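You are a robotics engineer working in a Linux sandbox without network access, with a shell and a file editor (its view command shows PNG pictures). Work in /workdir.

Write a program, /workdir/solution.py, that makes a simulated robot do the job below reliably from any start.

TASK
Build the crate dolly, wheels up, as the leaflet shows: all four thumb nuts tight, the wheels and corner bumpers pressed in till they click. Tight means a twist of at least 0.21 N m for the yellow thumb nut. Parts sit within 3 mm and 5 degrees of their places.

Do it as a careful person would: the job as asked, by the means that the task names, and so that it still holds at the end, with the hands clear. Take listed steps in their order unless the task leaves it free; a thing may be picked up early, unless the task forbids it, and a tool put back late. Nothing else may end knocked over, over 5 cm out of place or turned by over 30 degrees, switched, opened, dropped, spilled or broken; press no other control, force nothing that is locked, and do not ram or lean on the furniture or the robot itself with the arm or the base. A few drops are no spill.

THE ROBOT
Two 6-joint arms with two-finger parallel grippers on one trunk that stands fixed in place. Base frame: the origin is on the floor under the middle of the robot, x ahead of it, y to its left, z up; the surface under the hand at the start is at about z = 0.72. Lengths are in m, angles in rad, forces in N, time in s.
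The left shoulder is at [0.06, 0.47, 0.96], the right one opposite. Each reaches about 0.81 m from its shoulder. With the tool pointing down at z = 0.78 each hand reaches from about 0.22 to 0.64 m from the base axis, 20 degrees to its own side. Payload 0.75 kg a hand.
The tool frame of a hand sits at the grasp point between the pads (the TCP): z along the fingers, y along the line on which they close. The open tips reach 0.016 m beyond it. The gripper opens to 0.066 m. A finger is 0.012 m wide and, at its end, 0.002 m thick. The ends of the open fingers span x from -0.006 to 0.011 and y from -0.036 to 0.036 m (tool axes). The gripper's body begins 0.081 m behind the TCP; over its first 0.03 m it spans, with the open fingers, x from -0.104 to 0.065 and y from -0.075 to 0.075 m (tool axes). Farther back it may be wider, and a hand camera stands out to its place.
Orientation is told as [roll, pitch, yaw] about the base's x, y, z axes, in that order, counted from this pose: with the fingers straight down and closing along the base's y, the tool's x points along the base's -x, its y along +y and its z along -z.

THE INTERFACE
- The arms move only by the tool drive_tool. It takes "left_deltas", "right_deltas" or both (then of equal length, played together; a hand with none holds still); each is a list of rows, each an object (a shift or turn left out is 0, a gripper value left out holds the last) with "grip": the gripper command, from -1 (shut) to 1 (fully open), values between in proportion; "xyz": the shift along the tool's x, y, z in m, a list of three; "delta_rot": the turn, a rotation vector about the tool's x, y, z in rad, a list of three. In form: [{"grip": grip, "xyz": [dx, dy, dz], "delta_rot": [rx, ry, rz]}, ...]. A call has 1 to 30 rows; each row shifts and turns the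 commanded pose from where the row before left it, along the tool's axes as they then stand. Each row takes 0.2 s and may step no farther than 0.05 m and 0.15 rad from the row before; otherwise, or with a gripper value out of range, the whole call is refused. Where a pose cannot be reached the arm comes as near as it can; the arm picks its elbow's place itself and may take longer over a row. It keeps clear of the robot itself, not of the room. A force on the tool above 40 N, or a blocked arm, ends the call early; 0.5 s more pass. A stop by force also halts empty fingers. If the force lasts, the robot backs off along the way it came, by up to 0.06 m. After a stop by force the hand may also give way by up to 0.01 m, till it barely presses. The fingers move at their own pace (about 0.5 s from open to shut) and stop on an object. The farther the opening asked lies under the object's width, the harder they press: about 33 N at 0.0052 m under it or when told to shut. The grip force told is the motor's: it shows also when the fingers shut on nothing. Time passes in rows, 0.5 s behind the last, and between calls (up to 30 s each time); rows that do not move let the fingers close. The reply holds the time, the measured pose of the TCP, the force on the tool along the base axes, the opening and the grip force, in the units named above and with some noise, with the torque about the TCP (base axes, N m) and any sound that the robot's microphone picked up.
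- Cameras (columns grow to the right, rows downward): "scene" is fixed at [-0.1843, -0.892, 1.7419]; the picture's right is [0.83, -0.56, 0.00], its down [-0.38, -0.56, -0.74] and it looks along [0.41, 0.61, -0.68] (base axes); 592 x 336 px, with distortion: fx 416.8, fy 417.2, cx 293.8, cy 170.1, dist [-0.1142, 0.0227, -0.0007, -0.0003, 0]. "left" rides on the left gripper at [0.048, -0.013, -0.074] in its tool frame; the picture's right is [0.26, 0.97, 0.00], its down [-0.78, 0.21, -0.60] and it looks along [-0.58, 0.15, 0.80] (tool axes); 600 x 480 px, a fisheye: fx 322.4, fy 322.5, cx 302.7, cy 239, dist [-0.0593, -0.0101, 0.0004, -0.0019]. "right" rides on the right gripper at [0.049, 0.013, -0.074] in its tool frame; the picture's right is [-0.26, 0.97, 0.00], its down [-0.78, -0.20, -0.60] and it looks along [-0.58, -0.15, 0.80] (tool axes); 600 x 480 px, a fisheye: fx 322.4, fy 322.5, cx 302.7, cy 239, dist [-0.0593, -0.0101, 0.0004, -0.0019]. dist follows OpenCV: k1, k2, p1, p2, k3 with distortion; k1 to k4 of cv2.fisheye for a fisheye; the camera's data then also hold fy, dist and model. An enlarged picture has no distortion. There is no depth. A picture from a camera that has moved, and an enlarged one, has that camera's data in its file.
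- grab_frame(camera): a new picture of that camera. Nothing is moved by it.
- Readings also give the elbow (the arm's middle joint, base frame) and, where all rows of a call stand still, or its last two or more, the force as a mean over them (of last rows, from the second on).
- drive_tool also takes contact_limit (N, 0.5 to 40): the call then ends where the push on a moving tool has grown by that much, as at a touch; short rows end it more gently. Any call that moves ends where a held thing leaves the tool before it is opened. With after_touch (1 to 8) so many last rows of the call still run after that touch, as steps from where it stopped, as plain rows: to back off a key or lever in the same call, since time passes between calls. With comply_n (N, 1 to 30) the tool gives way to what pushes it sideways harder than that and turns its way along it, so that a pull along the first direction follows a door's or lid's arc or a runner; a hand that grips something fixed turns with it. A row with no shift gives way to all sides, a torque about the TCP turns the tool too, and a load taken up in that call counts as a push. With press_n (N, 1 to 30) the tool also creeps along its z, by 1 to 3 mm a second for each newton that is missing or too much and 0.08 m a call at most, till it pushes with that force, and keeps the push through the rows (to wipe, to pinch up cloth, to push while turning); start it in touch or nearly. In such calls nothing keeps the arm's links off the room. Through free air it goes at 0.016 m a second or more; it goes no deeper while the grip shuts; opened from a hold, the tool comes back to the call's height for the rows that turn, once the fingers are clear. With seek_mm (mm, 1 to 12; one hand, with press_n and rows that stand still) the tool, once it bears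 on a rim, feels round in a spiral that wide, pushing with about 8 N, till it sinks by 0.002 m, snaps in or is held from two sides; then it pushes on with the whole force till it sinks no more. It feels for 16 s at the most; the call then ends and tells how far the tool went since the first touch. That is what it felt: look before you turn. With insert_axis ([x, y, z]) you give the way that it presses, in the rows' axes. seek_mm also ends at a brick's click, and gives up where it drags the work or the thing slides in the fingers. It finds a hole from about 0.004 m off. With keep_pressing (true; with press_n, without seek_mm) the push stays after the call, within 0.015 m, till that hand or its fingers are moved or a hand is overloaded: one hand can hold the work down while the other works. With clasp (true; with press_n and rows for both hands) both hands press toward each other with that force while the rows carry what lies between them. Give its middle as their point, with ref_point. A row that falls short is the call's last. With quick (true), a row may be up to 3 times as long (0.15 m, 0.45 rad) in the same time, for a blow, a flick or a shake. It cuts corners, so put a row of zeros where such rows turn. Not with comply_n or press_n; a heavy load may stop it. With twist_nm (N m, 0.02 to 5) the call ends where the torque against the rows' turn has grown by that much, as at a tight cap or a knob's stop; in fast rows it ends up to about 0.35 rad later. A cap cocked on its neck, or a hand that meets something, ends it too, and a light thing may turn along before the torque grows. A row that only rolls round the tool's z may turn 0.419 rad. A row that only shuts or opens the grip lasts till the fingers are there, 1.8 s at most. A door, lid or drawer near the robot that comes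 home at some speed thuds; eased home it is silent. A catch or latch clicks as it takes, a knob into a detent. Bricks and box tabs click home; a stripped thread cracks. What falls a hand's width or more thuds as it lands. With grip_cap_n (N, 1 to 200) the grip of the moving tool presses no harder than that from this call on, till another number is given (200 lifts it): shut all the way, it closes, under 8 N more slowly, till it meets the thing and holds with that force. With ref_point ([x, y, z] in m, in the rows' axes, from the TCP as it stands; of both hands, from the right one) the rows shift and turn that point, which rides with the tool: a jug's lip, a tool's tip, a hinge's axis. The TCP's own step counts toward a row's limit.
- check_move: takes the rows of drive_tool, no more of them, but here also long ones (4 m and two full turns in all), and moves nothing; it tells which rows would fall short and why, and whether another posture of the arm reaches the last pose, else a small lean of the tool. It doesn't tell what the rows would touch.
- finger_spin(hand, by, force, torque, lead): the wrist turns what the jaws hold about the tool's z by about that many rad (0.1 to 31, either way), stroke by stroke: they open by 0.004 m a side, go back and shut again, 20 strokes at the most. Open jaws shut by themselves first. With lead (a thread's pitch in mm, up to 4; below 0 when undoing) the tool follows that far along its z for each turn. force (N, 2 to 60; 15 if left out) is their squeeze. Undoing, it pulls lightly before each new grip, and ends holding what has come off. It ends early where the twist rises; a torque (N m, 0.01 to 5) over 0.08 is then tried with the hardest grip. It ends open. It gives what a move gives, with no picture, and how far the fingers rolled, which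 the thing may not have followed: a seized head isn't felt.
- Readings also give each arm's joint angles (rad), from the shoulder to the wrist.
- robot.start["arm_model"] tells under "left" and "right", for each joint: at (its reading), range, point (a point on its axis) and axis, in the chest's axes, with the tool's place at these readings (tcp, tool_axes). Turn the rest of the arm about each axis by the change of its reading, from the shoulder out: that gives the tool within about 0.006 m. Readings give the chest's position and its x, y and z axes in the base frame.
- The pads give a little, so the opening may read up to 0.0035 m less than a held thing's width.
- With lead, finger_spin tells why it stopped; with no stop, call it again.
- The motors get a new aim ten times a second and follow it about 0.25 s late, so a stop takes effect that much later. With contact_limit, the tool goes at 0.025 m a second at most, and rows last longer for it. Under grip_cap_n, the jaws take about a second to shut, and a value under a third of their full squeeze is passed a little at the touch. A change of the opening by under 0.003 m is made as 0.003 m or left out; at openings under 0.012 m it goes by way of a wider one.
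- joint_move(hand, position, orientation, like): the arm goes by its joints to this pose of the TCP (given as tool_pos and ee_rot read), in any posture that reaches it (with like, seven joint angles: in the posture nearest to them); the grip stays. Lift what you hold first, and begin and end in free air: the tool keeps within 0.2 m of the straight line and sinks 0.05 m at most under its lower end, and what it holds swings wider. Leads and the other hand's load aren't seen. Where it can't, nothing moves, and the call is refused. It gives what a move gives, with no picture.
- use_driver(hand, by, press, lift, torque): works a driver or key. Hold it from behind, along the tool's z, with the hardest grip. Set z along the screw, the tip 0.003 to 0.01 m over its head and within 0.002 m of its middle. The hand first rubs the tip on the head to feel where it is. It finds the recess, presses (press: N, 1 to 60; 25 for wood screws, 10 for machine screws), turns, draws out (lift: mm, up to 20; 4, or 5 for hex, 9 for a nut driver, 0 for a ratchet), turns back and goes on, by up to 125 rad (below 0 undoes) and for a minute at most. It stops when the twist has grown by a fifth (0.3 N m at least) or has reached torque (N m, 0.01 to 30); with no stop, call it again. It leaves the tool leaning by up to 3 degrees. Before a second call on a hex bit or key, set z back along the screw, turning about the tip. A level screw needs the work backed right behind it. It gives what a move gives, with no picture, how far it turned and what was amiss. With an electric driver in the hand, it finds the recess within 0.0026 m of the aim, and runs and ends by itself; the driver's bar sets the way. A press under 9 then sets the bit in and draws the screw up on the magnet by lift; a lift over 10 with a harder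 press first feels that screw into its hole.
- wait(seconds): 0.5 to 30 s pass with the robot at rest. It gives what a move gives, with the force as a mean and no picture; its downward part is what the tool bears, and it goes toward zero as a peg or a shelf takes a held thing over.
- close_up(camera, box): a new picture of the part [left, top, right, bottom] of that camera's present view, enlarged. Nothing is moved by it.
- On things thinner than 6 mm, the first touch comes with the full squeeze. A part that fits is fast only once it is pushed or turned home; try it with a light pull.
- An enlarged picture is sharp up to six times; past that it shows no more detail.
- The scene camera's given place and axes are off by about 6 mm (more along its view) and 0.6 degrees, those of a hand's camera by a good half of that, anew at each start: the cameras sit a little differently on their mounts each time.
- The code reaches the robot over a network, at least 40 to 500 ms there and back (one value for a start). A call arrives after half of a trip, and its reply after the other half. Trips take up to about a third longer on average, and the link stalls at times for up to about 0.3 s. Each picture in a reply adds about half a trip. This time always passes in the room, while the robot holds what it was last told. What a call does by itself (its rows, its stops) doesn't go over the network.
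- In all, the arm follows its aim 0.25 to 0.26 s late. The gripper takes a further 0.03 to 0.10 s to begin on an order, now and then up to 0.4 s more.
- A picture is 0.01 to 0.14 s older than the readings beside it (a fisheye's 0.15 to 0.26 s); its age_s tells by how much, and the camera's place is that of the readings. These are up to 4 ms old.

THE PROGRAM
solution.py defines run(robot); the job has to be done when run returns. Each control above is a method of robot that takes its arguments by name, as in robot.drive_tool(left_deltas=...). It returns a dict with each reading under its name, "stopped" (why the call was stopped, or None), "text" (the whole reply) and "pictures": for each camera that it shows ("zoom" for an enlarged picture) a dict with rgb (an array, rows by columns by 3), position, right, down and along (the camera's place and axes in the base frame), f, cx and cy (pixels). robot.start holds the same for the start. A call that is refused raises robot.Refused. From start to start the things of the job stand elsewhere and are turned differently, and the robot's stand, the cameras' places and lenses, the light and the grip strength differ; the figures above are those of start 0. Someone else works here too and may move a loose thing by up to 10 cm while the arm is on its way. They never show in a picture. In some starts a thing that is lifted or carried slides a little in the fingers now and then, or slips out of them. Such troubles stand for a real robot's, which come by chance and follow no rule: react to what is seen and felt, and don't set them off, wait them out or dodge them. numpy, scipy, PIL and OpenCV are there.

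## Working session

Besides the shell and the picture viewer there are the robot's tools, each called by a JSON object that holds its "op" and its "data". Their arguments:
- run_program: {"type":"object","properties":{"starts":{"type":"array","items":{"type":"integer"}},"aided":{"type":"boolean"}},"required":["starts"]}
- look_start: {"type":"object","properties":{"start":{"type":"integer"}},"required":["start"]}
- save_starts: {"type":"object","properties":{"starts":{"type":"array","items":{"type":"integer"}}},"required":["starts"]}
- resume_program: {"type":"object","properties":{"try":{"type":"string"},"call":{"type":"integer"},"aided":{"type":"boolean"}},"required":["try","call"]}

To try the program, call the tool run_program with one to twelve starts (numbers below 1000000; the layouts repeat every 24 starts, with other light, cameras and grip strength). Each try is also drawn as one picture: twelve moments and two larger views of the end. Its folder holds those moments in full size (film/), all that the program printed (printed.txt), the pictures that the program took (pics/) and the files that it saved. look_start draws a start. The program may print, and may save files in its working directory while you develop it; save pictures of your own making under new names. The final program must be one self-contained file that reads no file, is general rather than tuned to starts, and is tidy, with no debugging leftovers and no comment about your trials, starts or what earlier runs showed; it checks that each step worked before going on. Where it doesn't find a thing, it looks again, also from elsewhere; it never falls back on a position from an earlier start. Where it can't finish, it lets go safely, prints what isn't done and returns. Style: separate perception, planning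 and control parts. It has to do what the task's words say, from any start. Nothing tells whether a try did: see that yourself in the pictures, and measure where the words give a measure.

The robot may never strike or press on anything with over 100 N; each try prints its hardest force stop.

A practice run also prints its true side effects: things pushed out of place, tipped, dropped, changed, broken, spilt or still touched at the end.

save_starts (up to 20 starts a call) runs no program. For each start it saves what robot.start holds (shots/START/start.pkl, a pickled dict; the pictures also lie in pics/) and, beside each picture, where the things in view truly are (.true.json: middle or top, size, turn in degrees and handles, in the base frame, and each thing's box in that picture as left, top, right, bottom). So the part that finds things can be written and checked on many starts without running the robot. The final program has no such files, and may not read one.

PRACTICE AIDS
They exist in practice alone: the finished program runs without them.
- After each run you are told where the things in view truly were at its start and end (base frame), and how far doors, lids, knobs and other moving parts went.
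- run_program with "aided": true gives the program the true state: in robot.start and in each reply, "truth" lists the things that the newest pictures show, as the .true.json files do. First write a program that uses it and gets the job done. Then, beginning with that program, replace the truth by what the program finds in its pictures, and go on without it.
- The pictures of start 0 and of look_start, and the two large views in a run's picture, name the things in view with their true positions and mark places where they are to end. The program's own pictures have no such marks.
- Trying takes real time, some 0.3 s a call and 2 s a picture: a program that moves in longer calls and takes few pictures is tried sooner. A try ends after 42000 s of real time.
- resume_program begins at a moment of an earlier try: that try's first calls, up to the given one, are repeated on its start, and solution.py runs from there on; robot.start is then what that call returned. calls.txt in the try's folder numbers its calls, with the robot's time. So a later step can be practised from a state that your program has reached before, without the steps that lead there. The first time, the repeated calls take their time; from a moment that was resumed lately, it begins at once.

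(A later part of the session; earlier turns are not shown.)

```bash
cd /workdir; cat > tmp/t_sq.py <<'E'
import sys,glob,re
for f in sorted(glob.glob(f'/workdir/runs/{sys.argv[1]}_start*/x.txt')):
    out=[];on=False;last=None
    for l in open(f):
        w=l.split()
        if w[1]=='STEP':
            if out: print(f.split('/')[-2][-2:],' '.join(out))
            out=[];on=False;b='carry' in l and 'bumper' in l
        elif w[1]=='gripped' and b: on=True; out.append(f'{w[0]} w{w[2]} F{w[3]}|')
        elif on and w[1]=='refit' and w[2]=='bumper' and w[0]!=last: out.append(w[3]); last=w[0]
        elif on and w[1] in('lined','down','SWUNG','verify','SEEK'): out.append(w[1])
        elif on and w[1] in ('TROUBLE','CHECKPOINT'): on=False
E
python3 tmp/t_sq.py 023 | cut -c1-150 | head -70; ls runs/022_start60 | head -3; python3 tmp/t_sq.py 022 | cut -c1-150 | head -40
```

```text
72 1025 w31.10 F25.20| 0.90 0.88 lined 0.34 SWUNG down 0.48 lined 0.47 lined 0.51 lined SEEK 0.44 down
72 1087 w31.40 F25.40| 0.87 0.40 SWUNG
72 1110 w31.80 F24.90| 0.83 0.38 SWUNG lined 0.48 lined SEEK 0.51 SWUNG
72 1154 w31.80 F25.00| 0.80 0.33 SWUNG
72 1177 w31.80 F24.50| 0.72 0.78 lined SEEK 0.81 down 0.79 lined SEEK 0.36 SWUNG
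72 1221 w31.80 F25.60| 0.86 0.86 lined 0.32 SWUNG down 0.45 lined 0.44
72 1270 w31.80 F25.10| 0.82 0.36 SWUNG lined 0.60 lined 0.63 lined 0.58
72 1318 w31.10 F25.00| 0.88 0.36
72 1344 w31.10 F26.20| 0.71 0.36 SWUNG
72 1369 w31.80 F25.40| 0.90 0.42 SWUNG
73 1282 w30.90 F32.40| 0.89 0.90 lined 0.32 SWUNG down 0.51 lined 0.49 lined SEEK 0.40 down 0.56 lined SEEK 0.58 down
73 1350 w30.90 F32.80| 0.92 0.42 SWUNG
73 1373 w30.90 F32.70| 0.95 0.92 lined 0.36 SWUNG
73 1402 w31.50 F31.90| 0.74 0.35 SWUNG
73 1425 w31.50 F32.40| 0.85 0.91 lined SEEK 0.33 SWUNG
73 1455 w31.20 F31.60| 0.88 0.86 lined SEEK 0.33 SWUNG
73 1489 w31.80 F33.10| 0.90 0.36 SWUNG
73 1519 w31.80 F31.80| 0.94 0.63 lined 0.27 SWUNG
73 1560 w31.50 F33.20| 0.89 0.90 lined 0.31 SWUNG
73 1590 w31.50 F31.60| 0.92 0.91 lined 0.33 SWUNG
74 969 w32.00 F33.50| 0.86 0.83 lined SEEK 0.32 SWUNG down 0.58 lined 0.58 lined 0.61
74 1023 w32.00 F33.20| 0.75 0.35 SWUNG
74 1048 w31.70 F31.70| 0.89 0.90 lined 0.33 SWUNG
74 1079 w31.70 F31.80| 0.89 0.38 SWUNG
74 1104 w31.70 F33.30| 0.77 0.82 lined SEEK 0.82 down 0.77 lined SEEK 0.80 down 0.83 lined 0.84 lined
74 1162 w32.00 F32.10| 0.67 0.78 lined SEEK 0.77 down 0.78 lined SEEK 0.35 SWUNG
74 1209 w31.70 F33.20| 0.85 0.33
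74 1233 w32.00 F32.60| 0.90 0.78 lined 0.37 SWUNG
74 1265 w31.70 F31.30| 0.84 0.85 lined 0.34 SWUNG down 0.54 lined 0.49 lined 0.56 lined
74 1320 w31.40 F32.40| 0.91 0.41
75 1120 w32.00 F30.00| 0.73 0.32 lined 0.36 SWUNG
75 1159 w31.60 F30.50| 0.84 0.85 lined 0.38 down 0.96 verify
75 1197 w32.00 F31.40| 0.91 0.40 lined SEEK 0.50 down 0.57 lined SEEK 0.59 down 0.47 lined 0.48 lined SEEK SEEK 0.18 SWUNG
75 1260 w31.60 F29.60| 0.88 0.77 lined 0.50 down 0.58
75 1295 w31.60 F29.70| 0.84 0.80 lined SEEK SEEK 0.17 SWUNG down 0.56 lined SEEK SEEK SEEK 0.27 SWUNG
75 1346 w31.50 F29.70| 0.69 0.35 lined SEEK SEEK SEEK 0.16 SWUNG
76 997 w31.40 F24.90| 0.93 0.90 lined 0.38 SWUNG
76 1029 w31.90 F25.10| 0.93 0.92 lined 0.34 SWUNG down 0.56 lined SEEK SEEK 0.06 SWUNG
76 1076 w31.60 F26.50| 0.83 0.39 SWUNG
76 1100 w31.00 F25.60| 0.85 0.35 SWUNG lined 0.44
76 1135 w31.50 F24.90| 0.84 0.38 SWUNG
76 1163 w31.80 F24.80| 0.92 0.37 SWUNG
76 1189 w31.60 F25.20| 0.91 0.75 lined 0.25 SWUNG
76 1224 w31.70 F25.50| 0.87 0.37 lined 0.59 lined 0.59
76 1266 w31.50 F25.70| 0.86 0.45 lined 0.42 down 0.92 verify
76 1303 w31.70 F26.10| 0.76 0.30 SWUNG lined 0.39 lined SEEK 0.24 SWUNG
76 1343 w31.50 F25.50| 0.92 0.43 lined SEEK 0.37 SWUNG
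77 1245 w31.00 F31.80| 0.73 0.41 lined SEEK 0.39 down 0.89 verify
77 1285 w31.70 F32.80| 0.88 0.86 lined 0.33 SWUNG
77 1319 w31.70 F31.20| 0.87 0.37 lined SEEK 0.57 down 0.63 lined SEEK 0.49 down 0.55 lined SEEK 0.58 SWUNG down 0.56 lined
77 1387 w31.30 F33.00| 0.85 0.44 lined SEEK SEEK 0.09
77 1431 w31.70 F31.80| 0.94 0.75 lined SEEK 0.72 down 0.72 lined 0.51 down 0.57 lined 0.54 lined
77 1485 w31.70 F33.20| 0.94 0.79 lined SEEK 0.48 down 0.73 verify
77 1549 w31.70 F31.40| 0.92 0.40 lined SEEK 0.58 down 0.61 lined SEEK 0.57 down 0.50 lined SEEK 0.50 down 0.54 lined SEEK 0.56 down
77 1617 w31.30 F31.70| 0.84 0.35 SWUNG lined SEEK SEEK 0.43
77 1652 w31.30 F32.60| 0.74 0.42 lined 0.34 down 0.73 verify
77 1686 w31.30 F31.90| 0.83 0.84
77 1705 w31.30 F32.10| 0.81 0.36 lined SEEK 0.52 down
77 1739 w31.70 F32.00| 0.72 0.33 SWUNG lined 0.45 lined 0.39 lined SEEK 0.21 SWUNG down 0.45
78 1079 w32.10 F27.80| 0.83 0.33 SWUNG
78 1105 w31.60 F27.00| 0.89 0.38
78 1132 w31.30 F27.80| 0.66 0.40 lined SEEK 0.37 down 0.38 lined SEEK 0.37 down 0.35 SWUNG
78 1185 w32.10 F26.50| 0.84 0.62 lined 0.35
78 1218 w32.10 F27.00| 0.93 0.39 lined 0.64 lined 0.65 lined 0.62 lined SEEK 0.46 SWUNG down
78 1277 w31.30 F27.80| 0.83 0.47 lined 0.39 SWUNG
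78 1314 w31.60 F27.80| 0.85 0.35
78 1336 w31.90 F28.00| 0.61 0.76 lined SEEK 0.70 down 0.74 lined SEEK 0.71 down 0.71 lined 0.30 SWUNG
78 1390 w31.90 F26.60| 0.90 0.43 lined 0.62
80 1275 w32.00 F33.30| 0.91 0.37 SWUNG
80 1302 w31.60 F32.00| 0.91 0.78 lined SEEK 0.59 down 0.85 lined 0.27 SWUNG
calls.txt
film.png
log.pkl
60 961 w30.50 F32.90| 0.43 0.87 lined 0.90 down 0.95 verify
60 995 w30.70 F32.70| 0.45 0.86 lined 0.89 down 0.92 verify
60 1063 w31.00 F33.20| 0.46 0.84 lined 0.93 down 0.96 verify
60 1101 w31.40 F32.50| 0.70 0.59 lined SEEK 0.73 down 0.90 lined 0.75 down 0.81 verify
62 998 w31.00 F32.40| 0.49 0.52 lined 0.84 down 0.97 verify
62 1041 w32.00 F31.60| 0.41 SWUNG
62 1062 w32.00 F33.00| 0.73 0.56 lined 0.64 down 0.77 verify
62 1135 w31.70 F32.60| 0.33 SWUNG 0.59 lined SEEK 0.62 down 0.63 lined SEEK SEEK 0.65 down 0.68 lined 0.69 down 0.74 lined SEEK 0.83 down
62 1205 w31.40 F32.50| 0.43 0.89 lined 0.90 down 0.96 verify
62 1237 w31.70 F33.10| 0.77 0.59 lined 0.68 down 0.76 verify
63 1019 w31.40 F32.30| 0.52 0.49 lined SEEK 0.81 down 0.87 verify
63 1057 w31.20 F32.40| 0.66 0.58 lined SEEK 0.65 down 0.68 verify
63 1131 w31.40 F33.10| 0.41 0.64 lined 0.72 down 0.94 verify
63 1169 w31.40 F32.50| 0.32 SWUNG 0.59 lined SEEK 0.91 down 0.93 verify
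64 1147 w31.80 F29.50| 0.43 0.88 lined 0.87 down 0.87 verify
64 1188 w31.00 F30.30| 0.50 0.52 lined SEEK 0.91 down 0.96 verify
64 1256 w31.90 F29.30| 0.41 0.71 lined 0.79 down 0.90 verify
64 1293 w31.60 F28.80| 0.55 0.83 lined 0.89 lined SEEK 0.91 down 0.97 verify
65 952 w30.80 F29.50| 0.39 SWUNG
65 975 w31.40 F29.30| 0.42 0.78 lined 0.90 down 0.87 verify
65 1011 w30.60 F30.80| 0.43 0.78 lined 0.89 down 0.96 verify
65 1076 w30.60 F30.30| 0.46 0.85 lined 0.89 down 0.94 verify
65 1113 w31.00 F30.10| 0.60 0.93 lined 0.95 down 0.97 verify
66 1006 w32.20 F28.00| 0.45 0.47 lined SEEK 0.84 down 0.93 verify
66 1049 w31.60 F29.20| 0.45 0.43 SWUNG
66 1078 w31.90 F27.80| 0.75 0.76 lined SEEK 0.73 down 0.85 lined 0.82 down 0.81 verify
66 1162 w32.20 F28.30| 0.45 0.71 lined 0.83 down 0.94 verify
66 1197 w32.20 F28.60| 0.45 0.96 lined SEEK 0.88 down 0.94 lined 0.92 down 0.98 verify
67 1181 w31.70 F30.10| 0.55 0.51 lined 0.53 lined SEEK 0.37 SWUNG
67 1227 w31.70 F29.20| 0.82 SWUNG 0.69 lined SEEK 0.63 down 0.70 lined SEEK 0.41 down 0.79 lined 0.69 down 0.79 verify
67 1278 w31.90 F29.40| 0.72 0.66 lined SEEK 0.84 down 0.85 lined 0.76 down 0.84 verify
67 1359 w31.20 F29.10| 0.53 0.68 lined 0.83 down 0.83 verify
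67 1403 w31.70 F30.00| 0.80 0.54 lined 0.58 down 0.78 verify
69 1036 w30.90 F31.80| 0.44 0.43 lined 0.91 down 0.95 verify
69 1076 w31.00 F33.20| 0.39 SWUNG
69 1099 w31.00 F33.00| 0.43 0.80 lined SEEK 0.82 down 0.85 verify
69 1167 w31.50 F32.90| 0.41 0.88 lined 0.94 down 0.96 verify
69 1212 w31.00 F32.70| 0.39 SWUNG 0.66 lined SEEK SEEK 0.72 down 0.96 verify
71 1117 w32.00 F32.30| 0.36 0.46 lined SEEK SEEK 0.77 down 0.90 verify
71 1152 w31.90 F33.30| 0.55 0.61 lined 0.74 down 0.85 verify
```

```bash
cd /workdir/tmp; cat off.py; cat t_held3.py; cat ed.py; cat ../src/p3_view.py
```

```text
import sys,glob,pickle,json,time
sys.path.insert(0,'/workdir/src'); sys.path.insert(0,'/workdir/tmp')
from p10_job import *
import devlog
from xlog import load
from dev import overlay
from mont import montage
from t_zoom import pics
cv2.setNumThreads(1)
class Fake:
    def grab_frame(s,camera): return {'pictures':{camera:s.pic}}
def pic(f):
    p=json.load(open(f[:-4]+'.json')); p['rgb']=cv2.imread(f)[:,:,::-1].copy(); return p
def talk(on=True): devlog.S.f=sys.stdout if on else None
def upgrade(job):
    for p in job.world.parts: p.__dict__.setdefault('tumbled',False)
    job.world.__dict__.setdefault('dropped',set()); job.rig.__dict__.setdefault('clicked',False)
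    job.planner.__dict__.setdefault('impasses',round(job.planner.__dict__.pop('slack',0)*1000)); job.planner.__dict__.setdefault('may_improvise',False)
    return job
def views(run,first,last,look=True):
    d='/workdir/runs/'+run; P=pics(run)
    cks=[int(f[-8:-4]) for f in glob.glob(d+'/s[0-9]*.pkl')]
    k=max(c for c in cks if c<first); job=upgrade(pickle.load(open(d+'/s%04d.pkl'%k,'rb'))); job.rig.robot=r=Fake()
    for n,name,kw,rep,t in load(d):
        if k<n<=last:
            if name=='grab_frame':
                if kw['camera']=='scene': continue
                r.pic=pic(P[n]); v=job.sight.look(job.rig.hands[kw['camera']])
                if n>=first: yield n,job,v
            elif 'left_width' in rep: job.rig.read(rep)
def at(run,call):
    return list(views(run,call,call))[-1][1:]
def over(view,kind,frame): return overlay(view,[Body(SHAPES[kind],frame)],())
def tilt(f): return angle_between(f[:3,2],EZ)/DEG
from t_held2 import *
E=[e for e in D if e['k']==0]; V=[view_of(e) for e in E]
for a,give,c in [(18,1,1),(18,1.5,1),(18.2,1.2,1),(18.4,1.5,1),(18.2,1.2,1.04),(18.2,1.2,.97),(18.4,2,1),(18.6,2,1)]:
    R=[fit(e,v,shape(a,(e['width']*1000+give)/2,c)) for e,v in zip(E,V)]
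    T=np.array([r[1] for r in R]); print(a,give,c,'support %.2f'%np.mean([r[0].support for r in R]),'mean',T.mean(0),'sd',T.std(0))
for a,b,c in [(18,16.1,1),(18.2,16.3,1),(18.4,16.4,1),(18.2,16.3,1.03)]:
    sh=shape(a,b,c); R=[fit(e,v,sh) for e,v in zip(E,V)]
    T=np.array([r[1] for r in R]); print(a,b,c,'support %.2f'%np.mean([r[0].support for r in R]),'mean',T.mean(0),'sd',T.std(0))
sh=shape(18.2,16.3,1)
for e,v in zip(E,V):
    f,t=fit(e,v,sh); print(e['run'][-2:],e['n'],e['grip'],'%.1f %.0f %.2f'%(e['width']*1000,e['squeeze'],f.support),t)
def sub(path, old, new):
    path='/workdir/src/'+path
    s=open(path).read()
    assert s.count(old)==1, (path, old, s.count(old))
    open(path,'w').write(s.replace(old,new))
def between(path, a, b, new):
    path='/workdir/src/'+path
    s=open(path).read()
    assert s.count(a)==1, (path, a, s.count(a))
    i=s.index(a); j=s.index(b,i+1) if b else len(s)
    open(path,'w').write(s[:i]+new+s[j:])
from p0_base import *
from p1_shape import *
# ======================================================================
# Perception: pictures, and fitting shapes to their edges
# ======================================================================

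COLOUR_TRUST = np.array([0, 0.9, 0.6, 0.7, 0.4, 0.8, 0.8])


def edge_strength(gradient):
    """0 for the grain of a picture, towards 1 for a plain edge."""
    square = np.maximum(gradient - 0.006, 0) ** 2
    return square / (square + 0.022 ** 2)


class View:
    """One picture with its lens and the pose of its camera."""

    BINS = 8

    def __init__(self, picture):
        self.rgb = np.asarray(picture["rgb"])
        self.height, self.width = self.rgb.shape[:2]
        self.model = picture.get("model") if picture.get("dist") is not None else None
        self.dist = picture.get("dist")
        self.focal = np.array([picture["f"], picture.get("fy", picture["f"])], float)
        self.centre = np.array([picture["cx"], picture["cy"]], float)
        axes = np.array([picture["right"], picture["down"], picture["along"]], float).T
        self.frame = pose(picture["position"], Rotation.from_matrix(axes).as_matrix())
        self.blockers = []
        self.tone = cv2.GaussianBlur(np.log(self.rgb.astype(np.float32) + 20), (0, 0), 0.8)
        self._cache = {}

    @property
    def eye(self):
        return self.frame[:3, 3]

    def project(self, points):
        local = (np.asarray(points, float) - self.eye) @ self.frame[:3, :3]
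        if self.model == "fisheye":
            off_axis = np.maximum(np.hypot(local[..., 0], local[..., 1]), 1e-9)
            angle = np.minimum(np.arctan2(off_axis, local[..., 2]), 1.5)
            flat = local[..., :2] * (self._fisheye(angle) / off_axis)[..., None]
        else:
            flat = local[..., :2] / np.maximum(local[..., 2:], 1e-4)
            if self.model:
                flat = self._radial(flat)
        return flat * self.focal + self.centre

    def _fisheye(self, angle):
        k1, k2, k3, k4 = self.dist
        square = angle * angle
        return angle * (1 + square * (k1 + square * (k2 + square * (k3 + square * k4))))

    def _radial(self, flat):
        k1, k2, p1, p2, k3 = self.dist
        x, y = flat[..., 0], flat[..., 1]
        square = np.minimum(x * x + y * y, 1.5)
        gain = 1 + square * (k1 + square * (k2 + square * k3))
        return np.stack([x * gain + 2 * p1 * x * y + p2 * (square + 2 * x * x),
                         y * gain + 2 * p2 * x * y + p1 * (square + 2 * y * y)], -1)

    def contains(self, pixels, border=3):
        inside = ((pixels[..., 0] > border) & (pixels[..., 0] < self.width - 1 - border)
                  & (pixels[..., 1] > border) & (pixels[..., 1] < self.height - 1 - border))
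        if self.model == "fisheye":
            inside &= np.linalg.norm(pixels - self.centre, axis=-1) < 0.49 * self.width
        return inside

    def sees(self, points, bodies=()):
        seen = self.contains(self.project(points))
        for body in (*self.blockers, *bodies):
            if seen.any():
                seen[seen] = ~body.hides(self.eye, points[seen])
        return seen

    def sample(self, image, pixels):
        """The image's values at a table of pixels."""
        return cv2.remap(image, np.asarray(pixels, np.float32), None, cv2.INTER_LINEAR,
                         borderMode=cv2.BORDER_REPLICATE)

    def cached(self, key, make):
        if key not in self._cache:
            self._cache[key] = make()
        return self._cache[key]

    def chroma(self):
        """Yellowness and redness, with the light's colour cast taken out."""
        red, green, blue = cv2.split(self.tone)
        yellowness, redness = (red + green) / 2 - blue, red - green
        grey = (np.abs(yellowness) < 0.18) & (np.abs(redness) < 0.18) & (green > 4.5) & (self.rgb.max(2) < 250)
        if grey.sum() > 2000:
            yellowness -= np.median(yellowness[grey][::7])
            redness -= np.median(redness[grey][::7])
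        return yellowness, redness

    def colour(self, name):
        """A picture that steps by about 1 between a thing of this colour and what is round it."""
        def make():
            if name in ("light", "dark"):
                return self.tone.mean(2) * (3.0 if name == "light" else -3.0)
            yellowness, redness = self.cached("chroma", self.chroma)
            if name == "blue":
                return ramp(-yellowness, 0.12, 0.38)
            if name == "red":
                return ramp(redness, 0.25, 0.5)
            if name == "yellow":
                return ramp(yellowness, 0.35, 0.65) * ramp(redness, 0.55, 0.4)
            return (ramp(yellowness, 0.07, 0.15) * ramp(yellowness, 0.65, 0.5) * ramp(redness, 0.2, 0.1)
                    * ramp(self.tone[..., 1], 3.9, 4.2))
        return self.cached(name, make)

    def edge_maps(self, blur):
        """How near each pixel is to an edge, for each direction of its normal; coarser with more blur."""
        def sharp():
            dx = cv2.Sobel(self.tone, cv2.CV_32F, 1, 0, scale=1 / 8)
            dy = cv2.Sobel(self.tone, cv2.CV_32F, 0, 1, scale=1 / 8)
            xx, xy, yy = (cv2.transform(product, np.full((1, 3), 1 / 3)) for product in (dx * dx, dx * dy, dy * dy))
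            spread = np.hypot(xx - yy, 2 * xy) + 1e-12
            size = np.sqrt(spread)
            strength = edge_strength(size) * (size > 0.75 * cv2.dilate(size, np.ones((3, 3), np.uint8)))
            cosine, sine = (xx - yy) / spread, 2 * xy / spread
            return [(255 * strength * np.clip(2 * math.cos(a) * cosine + 2 * math.sin(a) * sine - 1, 0, 1))
                    .astype(np.uint8) for a in np.arange(self.BINS) * 2 * math.pi / self.BINS]

        def make():
            step = max(1, blur // 4)
            box = np.ones((2 * (blur // 2) + 1,) * 2, np.uint8)
            maps = np.array([cv2.GaussianBlur(cv2.dilate(m, box)[::step, ::step], (0, 0), 0.6 * blur / step)
                             for m in self.cached("edges", sharp)])
            maps[:, [0, -1], :] = maps[:, :, [0, -1]] = 0
            return maps
        return self.cached(("edges", blur), make)


class Outline:
    """The edge points of some bodies that a view shows, spread evenly over the picture."""

    def __init__(self, view, bodies, others=(), spacing=4.0):
        self.view = view
        pieces = []
        for body in bodies:
            points, tangents, outward, colours, weights = body.shape.outline(carry(inverse(body.frame), view.eye))
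            axes = body.frame[:3, :3].T
            pieces.append((carry(body.frame, points), tangents @ axes, outward @ axes, colours, weights * body.weight))
        points, tangents, outward, colours, weights = (np.concatenate(piece) for piece in zip(*pieces))
        pixels = view.project(points)
        keep = view.contains(pixels) & (np.abs((tangents * unit(points - view.eye)).sum(1)) < 0.968)
        keep = np.flatnonzero(keep)
        keep = keep[view.sees(points[keep], (*bodies, *others))]
        keep = keep[np.unique((pixels[keep] // spacing).astype(int) @ (1, 4096), return_index=True)[1]]
        self.points, self.pixels, self.colours, self.weights = points[keep], pixels[keep], colours[keep], weights[keep]
        along, out = (view.project(self.points + 0.1 * MM * way[keep]) - self.pixels for way in (tangents, outward))
        normals = unit(along)[:, ::-1] * (1, -1)
        self.normals = normals * np.where((normals * out).sum(1) < 0, -1, 1)[:, None]

    def __len__(self):
        return len(self.points)

    def thin_out(self, count, random):
        """Keep so many points, the weighty ones rather, which then all count the same."""
        chances = np.cumsum(self.weights)
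        keep = np.searchsorted(chances, (np.arange(count) + random.random()) / count * chances[-1])
        keep, repeats = np.unique(keep, return_counts=True)
        self.points, self.pixels, self.normals = self.points[keep], self.pixels[keep], self.normals[keep]
        self.colours, self.weights = self.colours[keep], repeats / count

    def flow(self, pivot):
        """Pixels moved by each point per unit of twist about the pivot: (points, 2, 6)."""
        step = 0.05 * MM
        shift = np.stack([self.view.project(self.points + step * axis) - self.pixels for axis in np.eye(3)], -1) / step
        return np.concatenate([shift, np.cross((self.points - pivot)[:, None, :], shift)], -1)

    def colour_steps(self, pixels, gap):
        """For a row of pixels for each point: how well the colours to both sides suit its edge."""
        factors = np.ones(pixels.shape[:2], np.float32)
        for index in np.unique(self.colours[self.colours > 0]):
            own = self.colours == index
            image, side = self.view.colour(COLOURS[index]), gap * self.normals[own, None, :]
            step = self.view.sample(image, pixels[own] - side) - self.view.sample(image, pixels[own] + side)
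            factors[own] = 1 - COLOUR_TRUST[index] * ramp(step, 0.6, 0.1)
        return factors

    def scores(self, shifts, blur):
        """How well the outline lies on edges, for each column of a table of shifts of its points."""
        maps, step = self.view.edge_maps(blur), max(1, blur // 4)
        pixels = self.pixels[:, None, :].astype(np.float32) + shifts
        columns = np.clip(pixels[..., 0] / step + 0.5, 0, maps.shape[2] - 1).astype(np.int32)
        rows = np.clip(pixels[..., 1] / step + 0.5, 0, maps.shape[1] - 1).astype(np.int32)
        bins = np.round(np.arctan2(self.normals[:, 1], self.normals[:, 0]) / math.pi * View.BINS).astype(int)
        near = maps[bins[:, None] % View.BINS, rows, columns] * self.colour_steps(pixels, 1.5 + 0.7 * blur)
        return self.weights @ near / (255 * self.weights.sum())

    def edges_found(self, reach):
        """Offsets and strengths of the picture's edges along each point's normal."""
        steps = np.arange(-reach - 2, reach + 3, dtype=float)
        across = self.pixels[:, None, :] + steps[None, :, None] * self.normals[:, None, :]
        along = self.normals[:, None, ::-1] * (1, -1)
        left, middle, right = (self.view.sample(self.view.tone, across + k * along) for k in (-1.3, 0, 1.3))
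        profile = (left + middle + right) / 3
        normal = np.sqrt(((profile[:, 2:] - profile[:, :-2]) ** 2).mean(2)) / 2
        sideways = np.sqrt(((right - left) ** 2).mean(2))[:, 2:-2] / 2.6
        before, here, after = normal[:, :-2], normal[:, 1:-1], normal[:, 2:]
        peak = (here >= before) & (here > after) & (sideways < 0.6 * here)
        offsets = steps[2:-2] + 0.5 * (before - after) / np.minimum(before - 2 * here + after, -1e-9)
        strengths = edge_strength(here) * self.colour_steps(across[:, 2:-2], 2.5)
        return np.where(peak, offsets, 0), np.where(peak, strengths, 0)


class Fit:
    """A fitted twist about a pivot, the share of the outline that bears it out, and what the edges tell."""

    def __init__(self, pivot, twist):
        self.pivot, self.twist = pivot, twist
        self.support, self.count = 0.0, 0
        self.information, self.evidence = np.zeros((6, 6)), np.zeros(6)

    @property
    def motion(self):
        return twisted(np.eye(4), self.twist, self.pivot)


def moved_bodies(bodies, motion):
    return [Body(b.shape, motion @ b.frame, b.margin, b.weight) for b in bodies]


def search_motion(view, bodies, others, pivot, spread, keep=3):
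    """Twists that bring the outlines roughly onto edges, best first: a shrinking random search."""
    random = np.random.default_rng(0)
    outline = Outline(view, bodies, others, spacing=5.0)
    if len(outline) < 5:
        return [np.zeros(6)]
    outline.thin_out(240, random)
    flow = (outline.flow(pivot) @ spread).astype(np.float32)
    gains, modes = np.linalg.eigh(np.einsum("n,nij,nik->jk", outline.weights, flow, flow))
    gains = np.sqrt(np.maximum(gains, 1e-9))

    def score(trials, blur):
        shifts = (flow @ trials.T.astype(np.float32)).transpose(0, 2, 1)
        return outline.scores(shifts, blur) - 0.004 * (trials * trials).sum(1)

    def distinct(trials, scores, apart, count):
        scaled, chosen = trials @ modes * gains, []
        while len(chosen) < count and scores.max() > -np.inf:
            chosen.append(scores.argmax())
            scores[np.linalg.norm(scaled - scaled[chosen[-1]], axis=1) < apart] = -np.inf
        return trials[chosen]

    blurs = [b for b in (16, 8, 4) if b < 0.8 * gains.max()] + [2]
    trials = np.vstack([np.zeros(6), 1.2 * random.standard_normal((600 * len(blurs), 6))])
    for blur in blurs:
        trials = distinct(trials, score(trials, blur), blur, 12)
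        for size in (1.0, 0.7, 0.4):
            steps = random.standard_normal((len(trials), 32, 6)) * np.minimum(size * blur / gains, 0.6)
            steps[:, 0] = 0
            near = trials[:, None] + steps @ modes.T
            best = score(near.reshape(-1, 6), blur).reshape(len(trials), -1).argmax(1)
            trials = near[np.arange(len(trials)), best]
    return list(distinct(trials, score(trials, 2), 3, keep) @ spread.T)


def refine_motion(view, bodies, others, pivot, spread, twist, widths=(4.0, 2.0, 1.0)):
    """Least squares on the nearest edges, with the spread as the prior."""
    prior = np.linalg.inv(spread @ spread.T)
    fit = Fit(pivot, twist)
    for width in widths:
        outline = Outline(view, moved_bodies(bodies, fit.motion), others)
        if len(outline) < 5:
            return Fit(pivot, twist)
        rates = np.einsum("ni,nij->nj", outline.normals, outline.flow(pivot + fit.twist[:3]))
        offsets, strengths = outline.edges_found(int(2.5 * width) + 1)
        rows, step = np.arange(len(rates)), np.zeros(6)
        for scale in np.geomspace(width, max(0.5 * width, 0.7), 5):
            misses = offsets - (rates @ step)[:, None]
            weights = strengths / (1 + (misses / (1.5 * scale)) ** 2) ** 2
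            best = weights.argmax(1)
            weight, miss = weights[rows, best] * outline.weights, misses[rows, best]
            weighted = rates * weight[:, None] / (1.5 * scale) ** 2
            fit.information = weighted.T @ rates
            step = step + np.linalg.solve(prior + fit.information, weighted.T @ miss - prior @ (fit.twist + step))
        fit.twist = np.r_[fit.twist[:3] + step[:3], turn_vector(turn(step[3:]) @ turn(fit.twist[3:]))]
        fit.evidence = (prior + fit.information) @ fit.twist
        fit.support, fit.count = float(weight.sum() / outline.weights.sum()), len(weight)
    return fit


def fit_bodies(view, bodies, pivot, spread, others=(), search=True):
    """The rigid motion of the bodies that lays their outlines on the edges in the view."""
    spread = np.diag(spread) if np.ndim(spread) == 1 else spread
    starts = [np.zeros(6), *(search_motion(view, bodies, others, pivot, spread) if search else [])]
    fits = [refine_motion(view, bodies, others, pivot, spread, twist) for twist in starts]
    return max(fits, key=lambda fit: fit.support - 0.004 * np.square(np.linalg.solve(spread, fit.twist)).sum())
```

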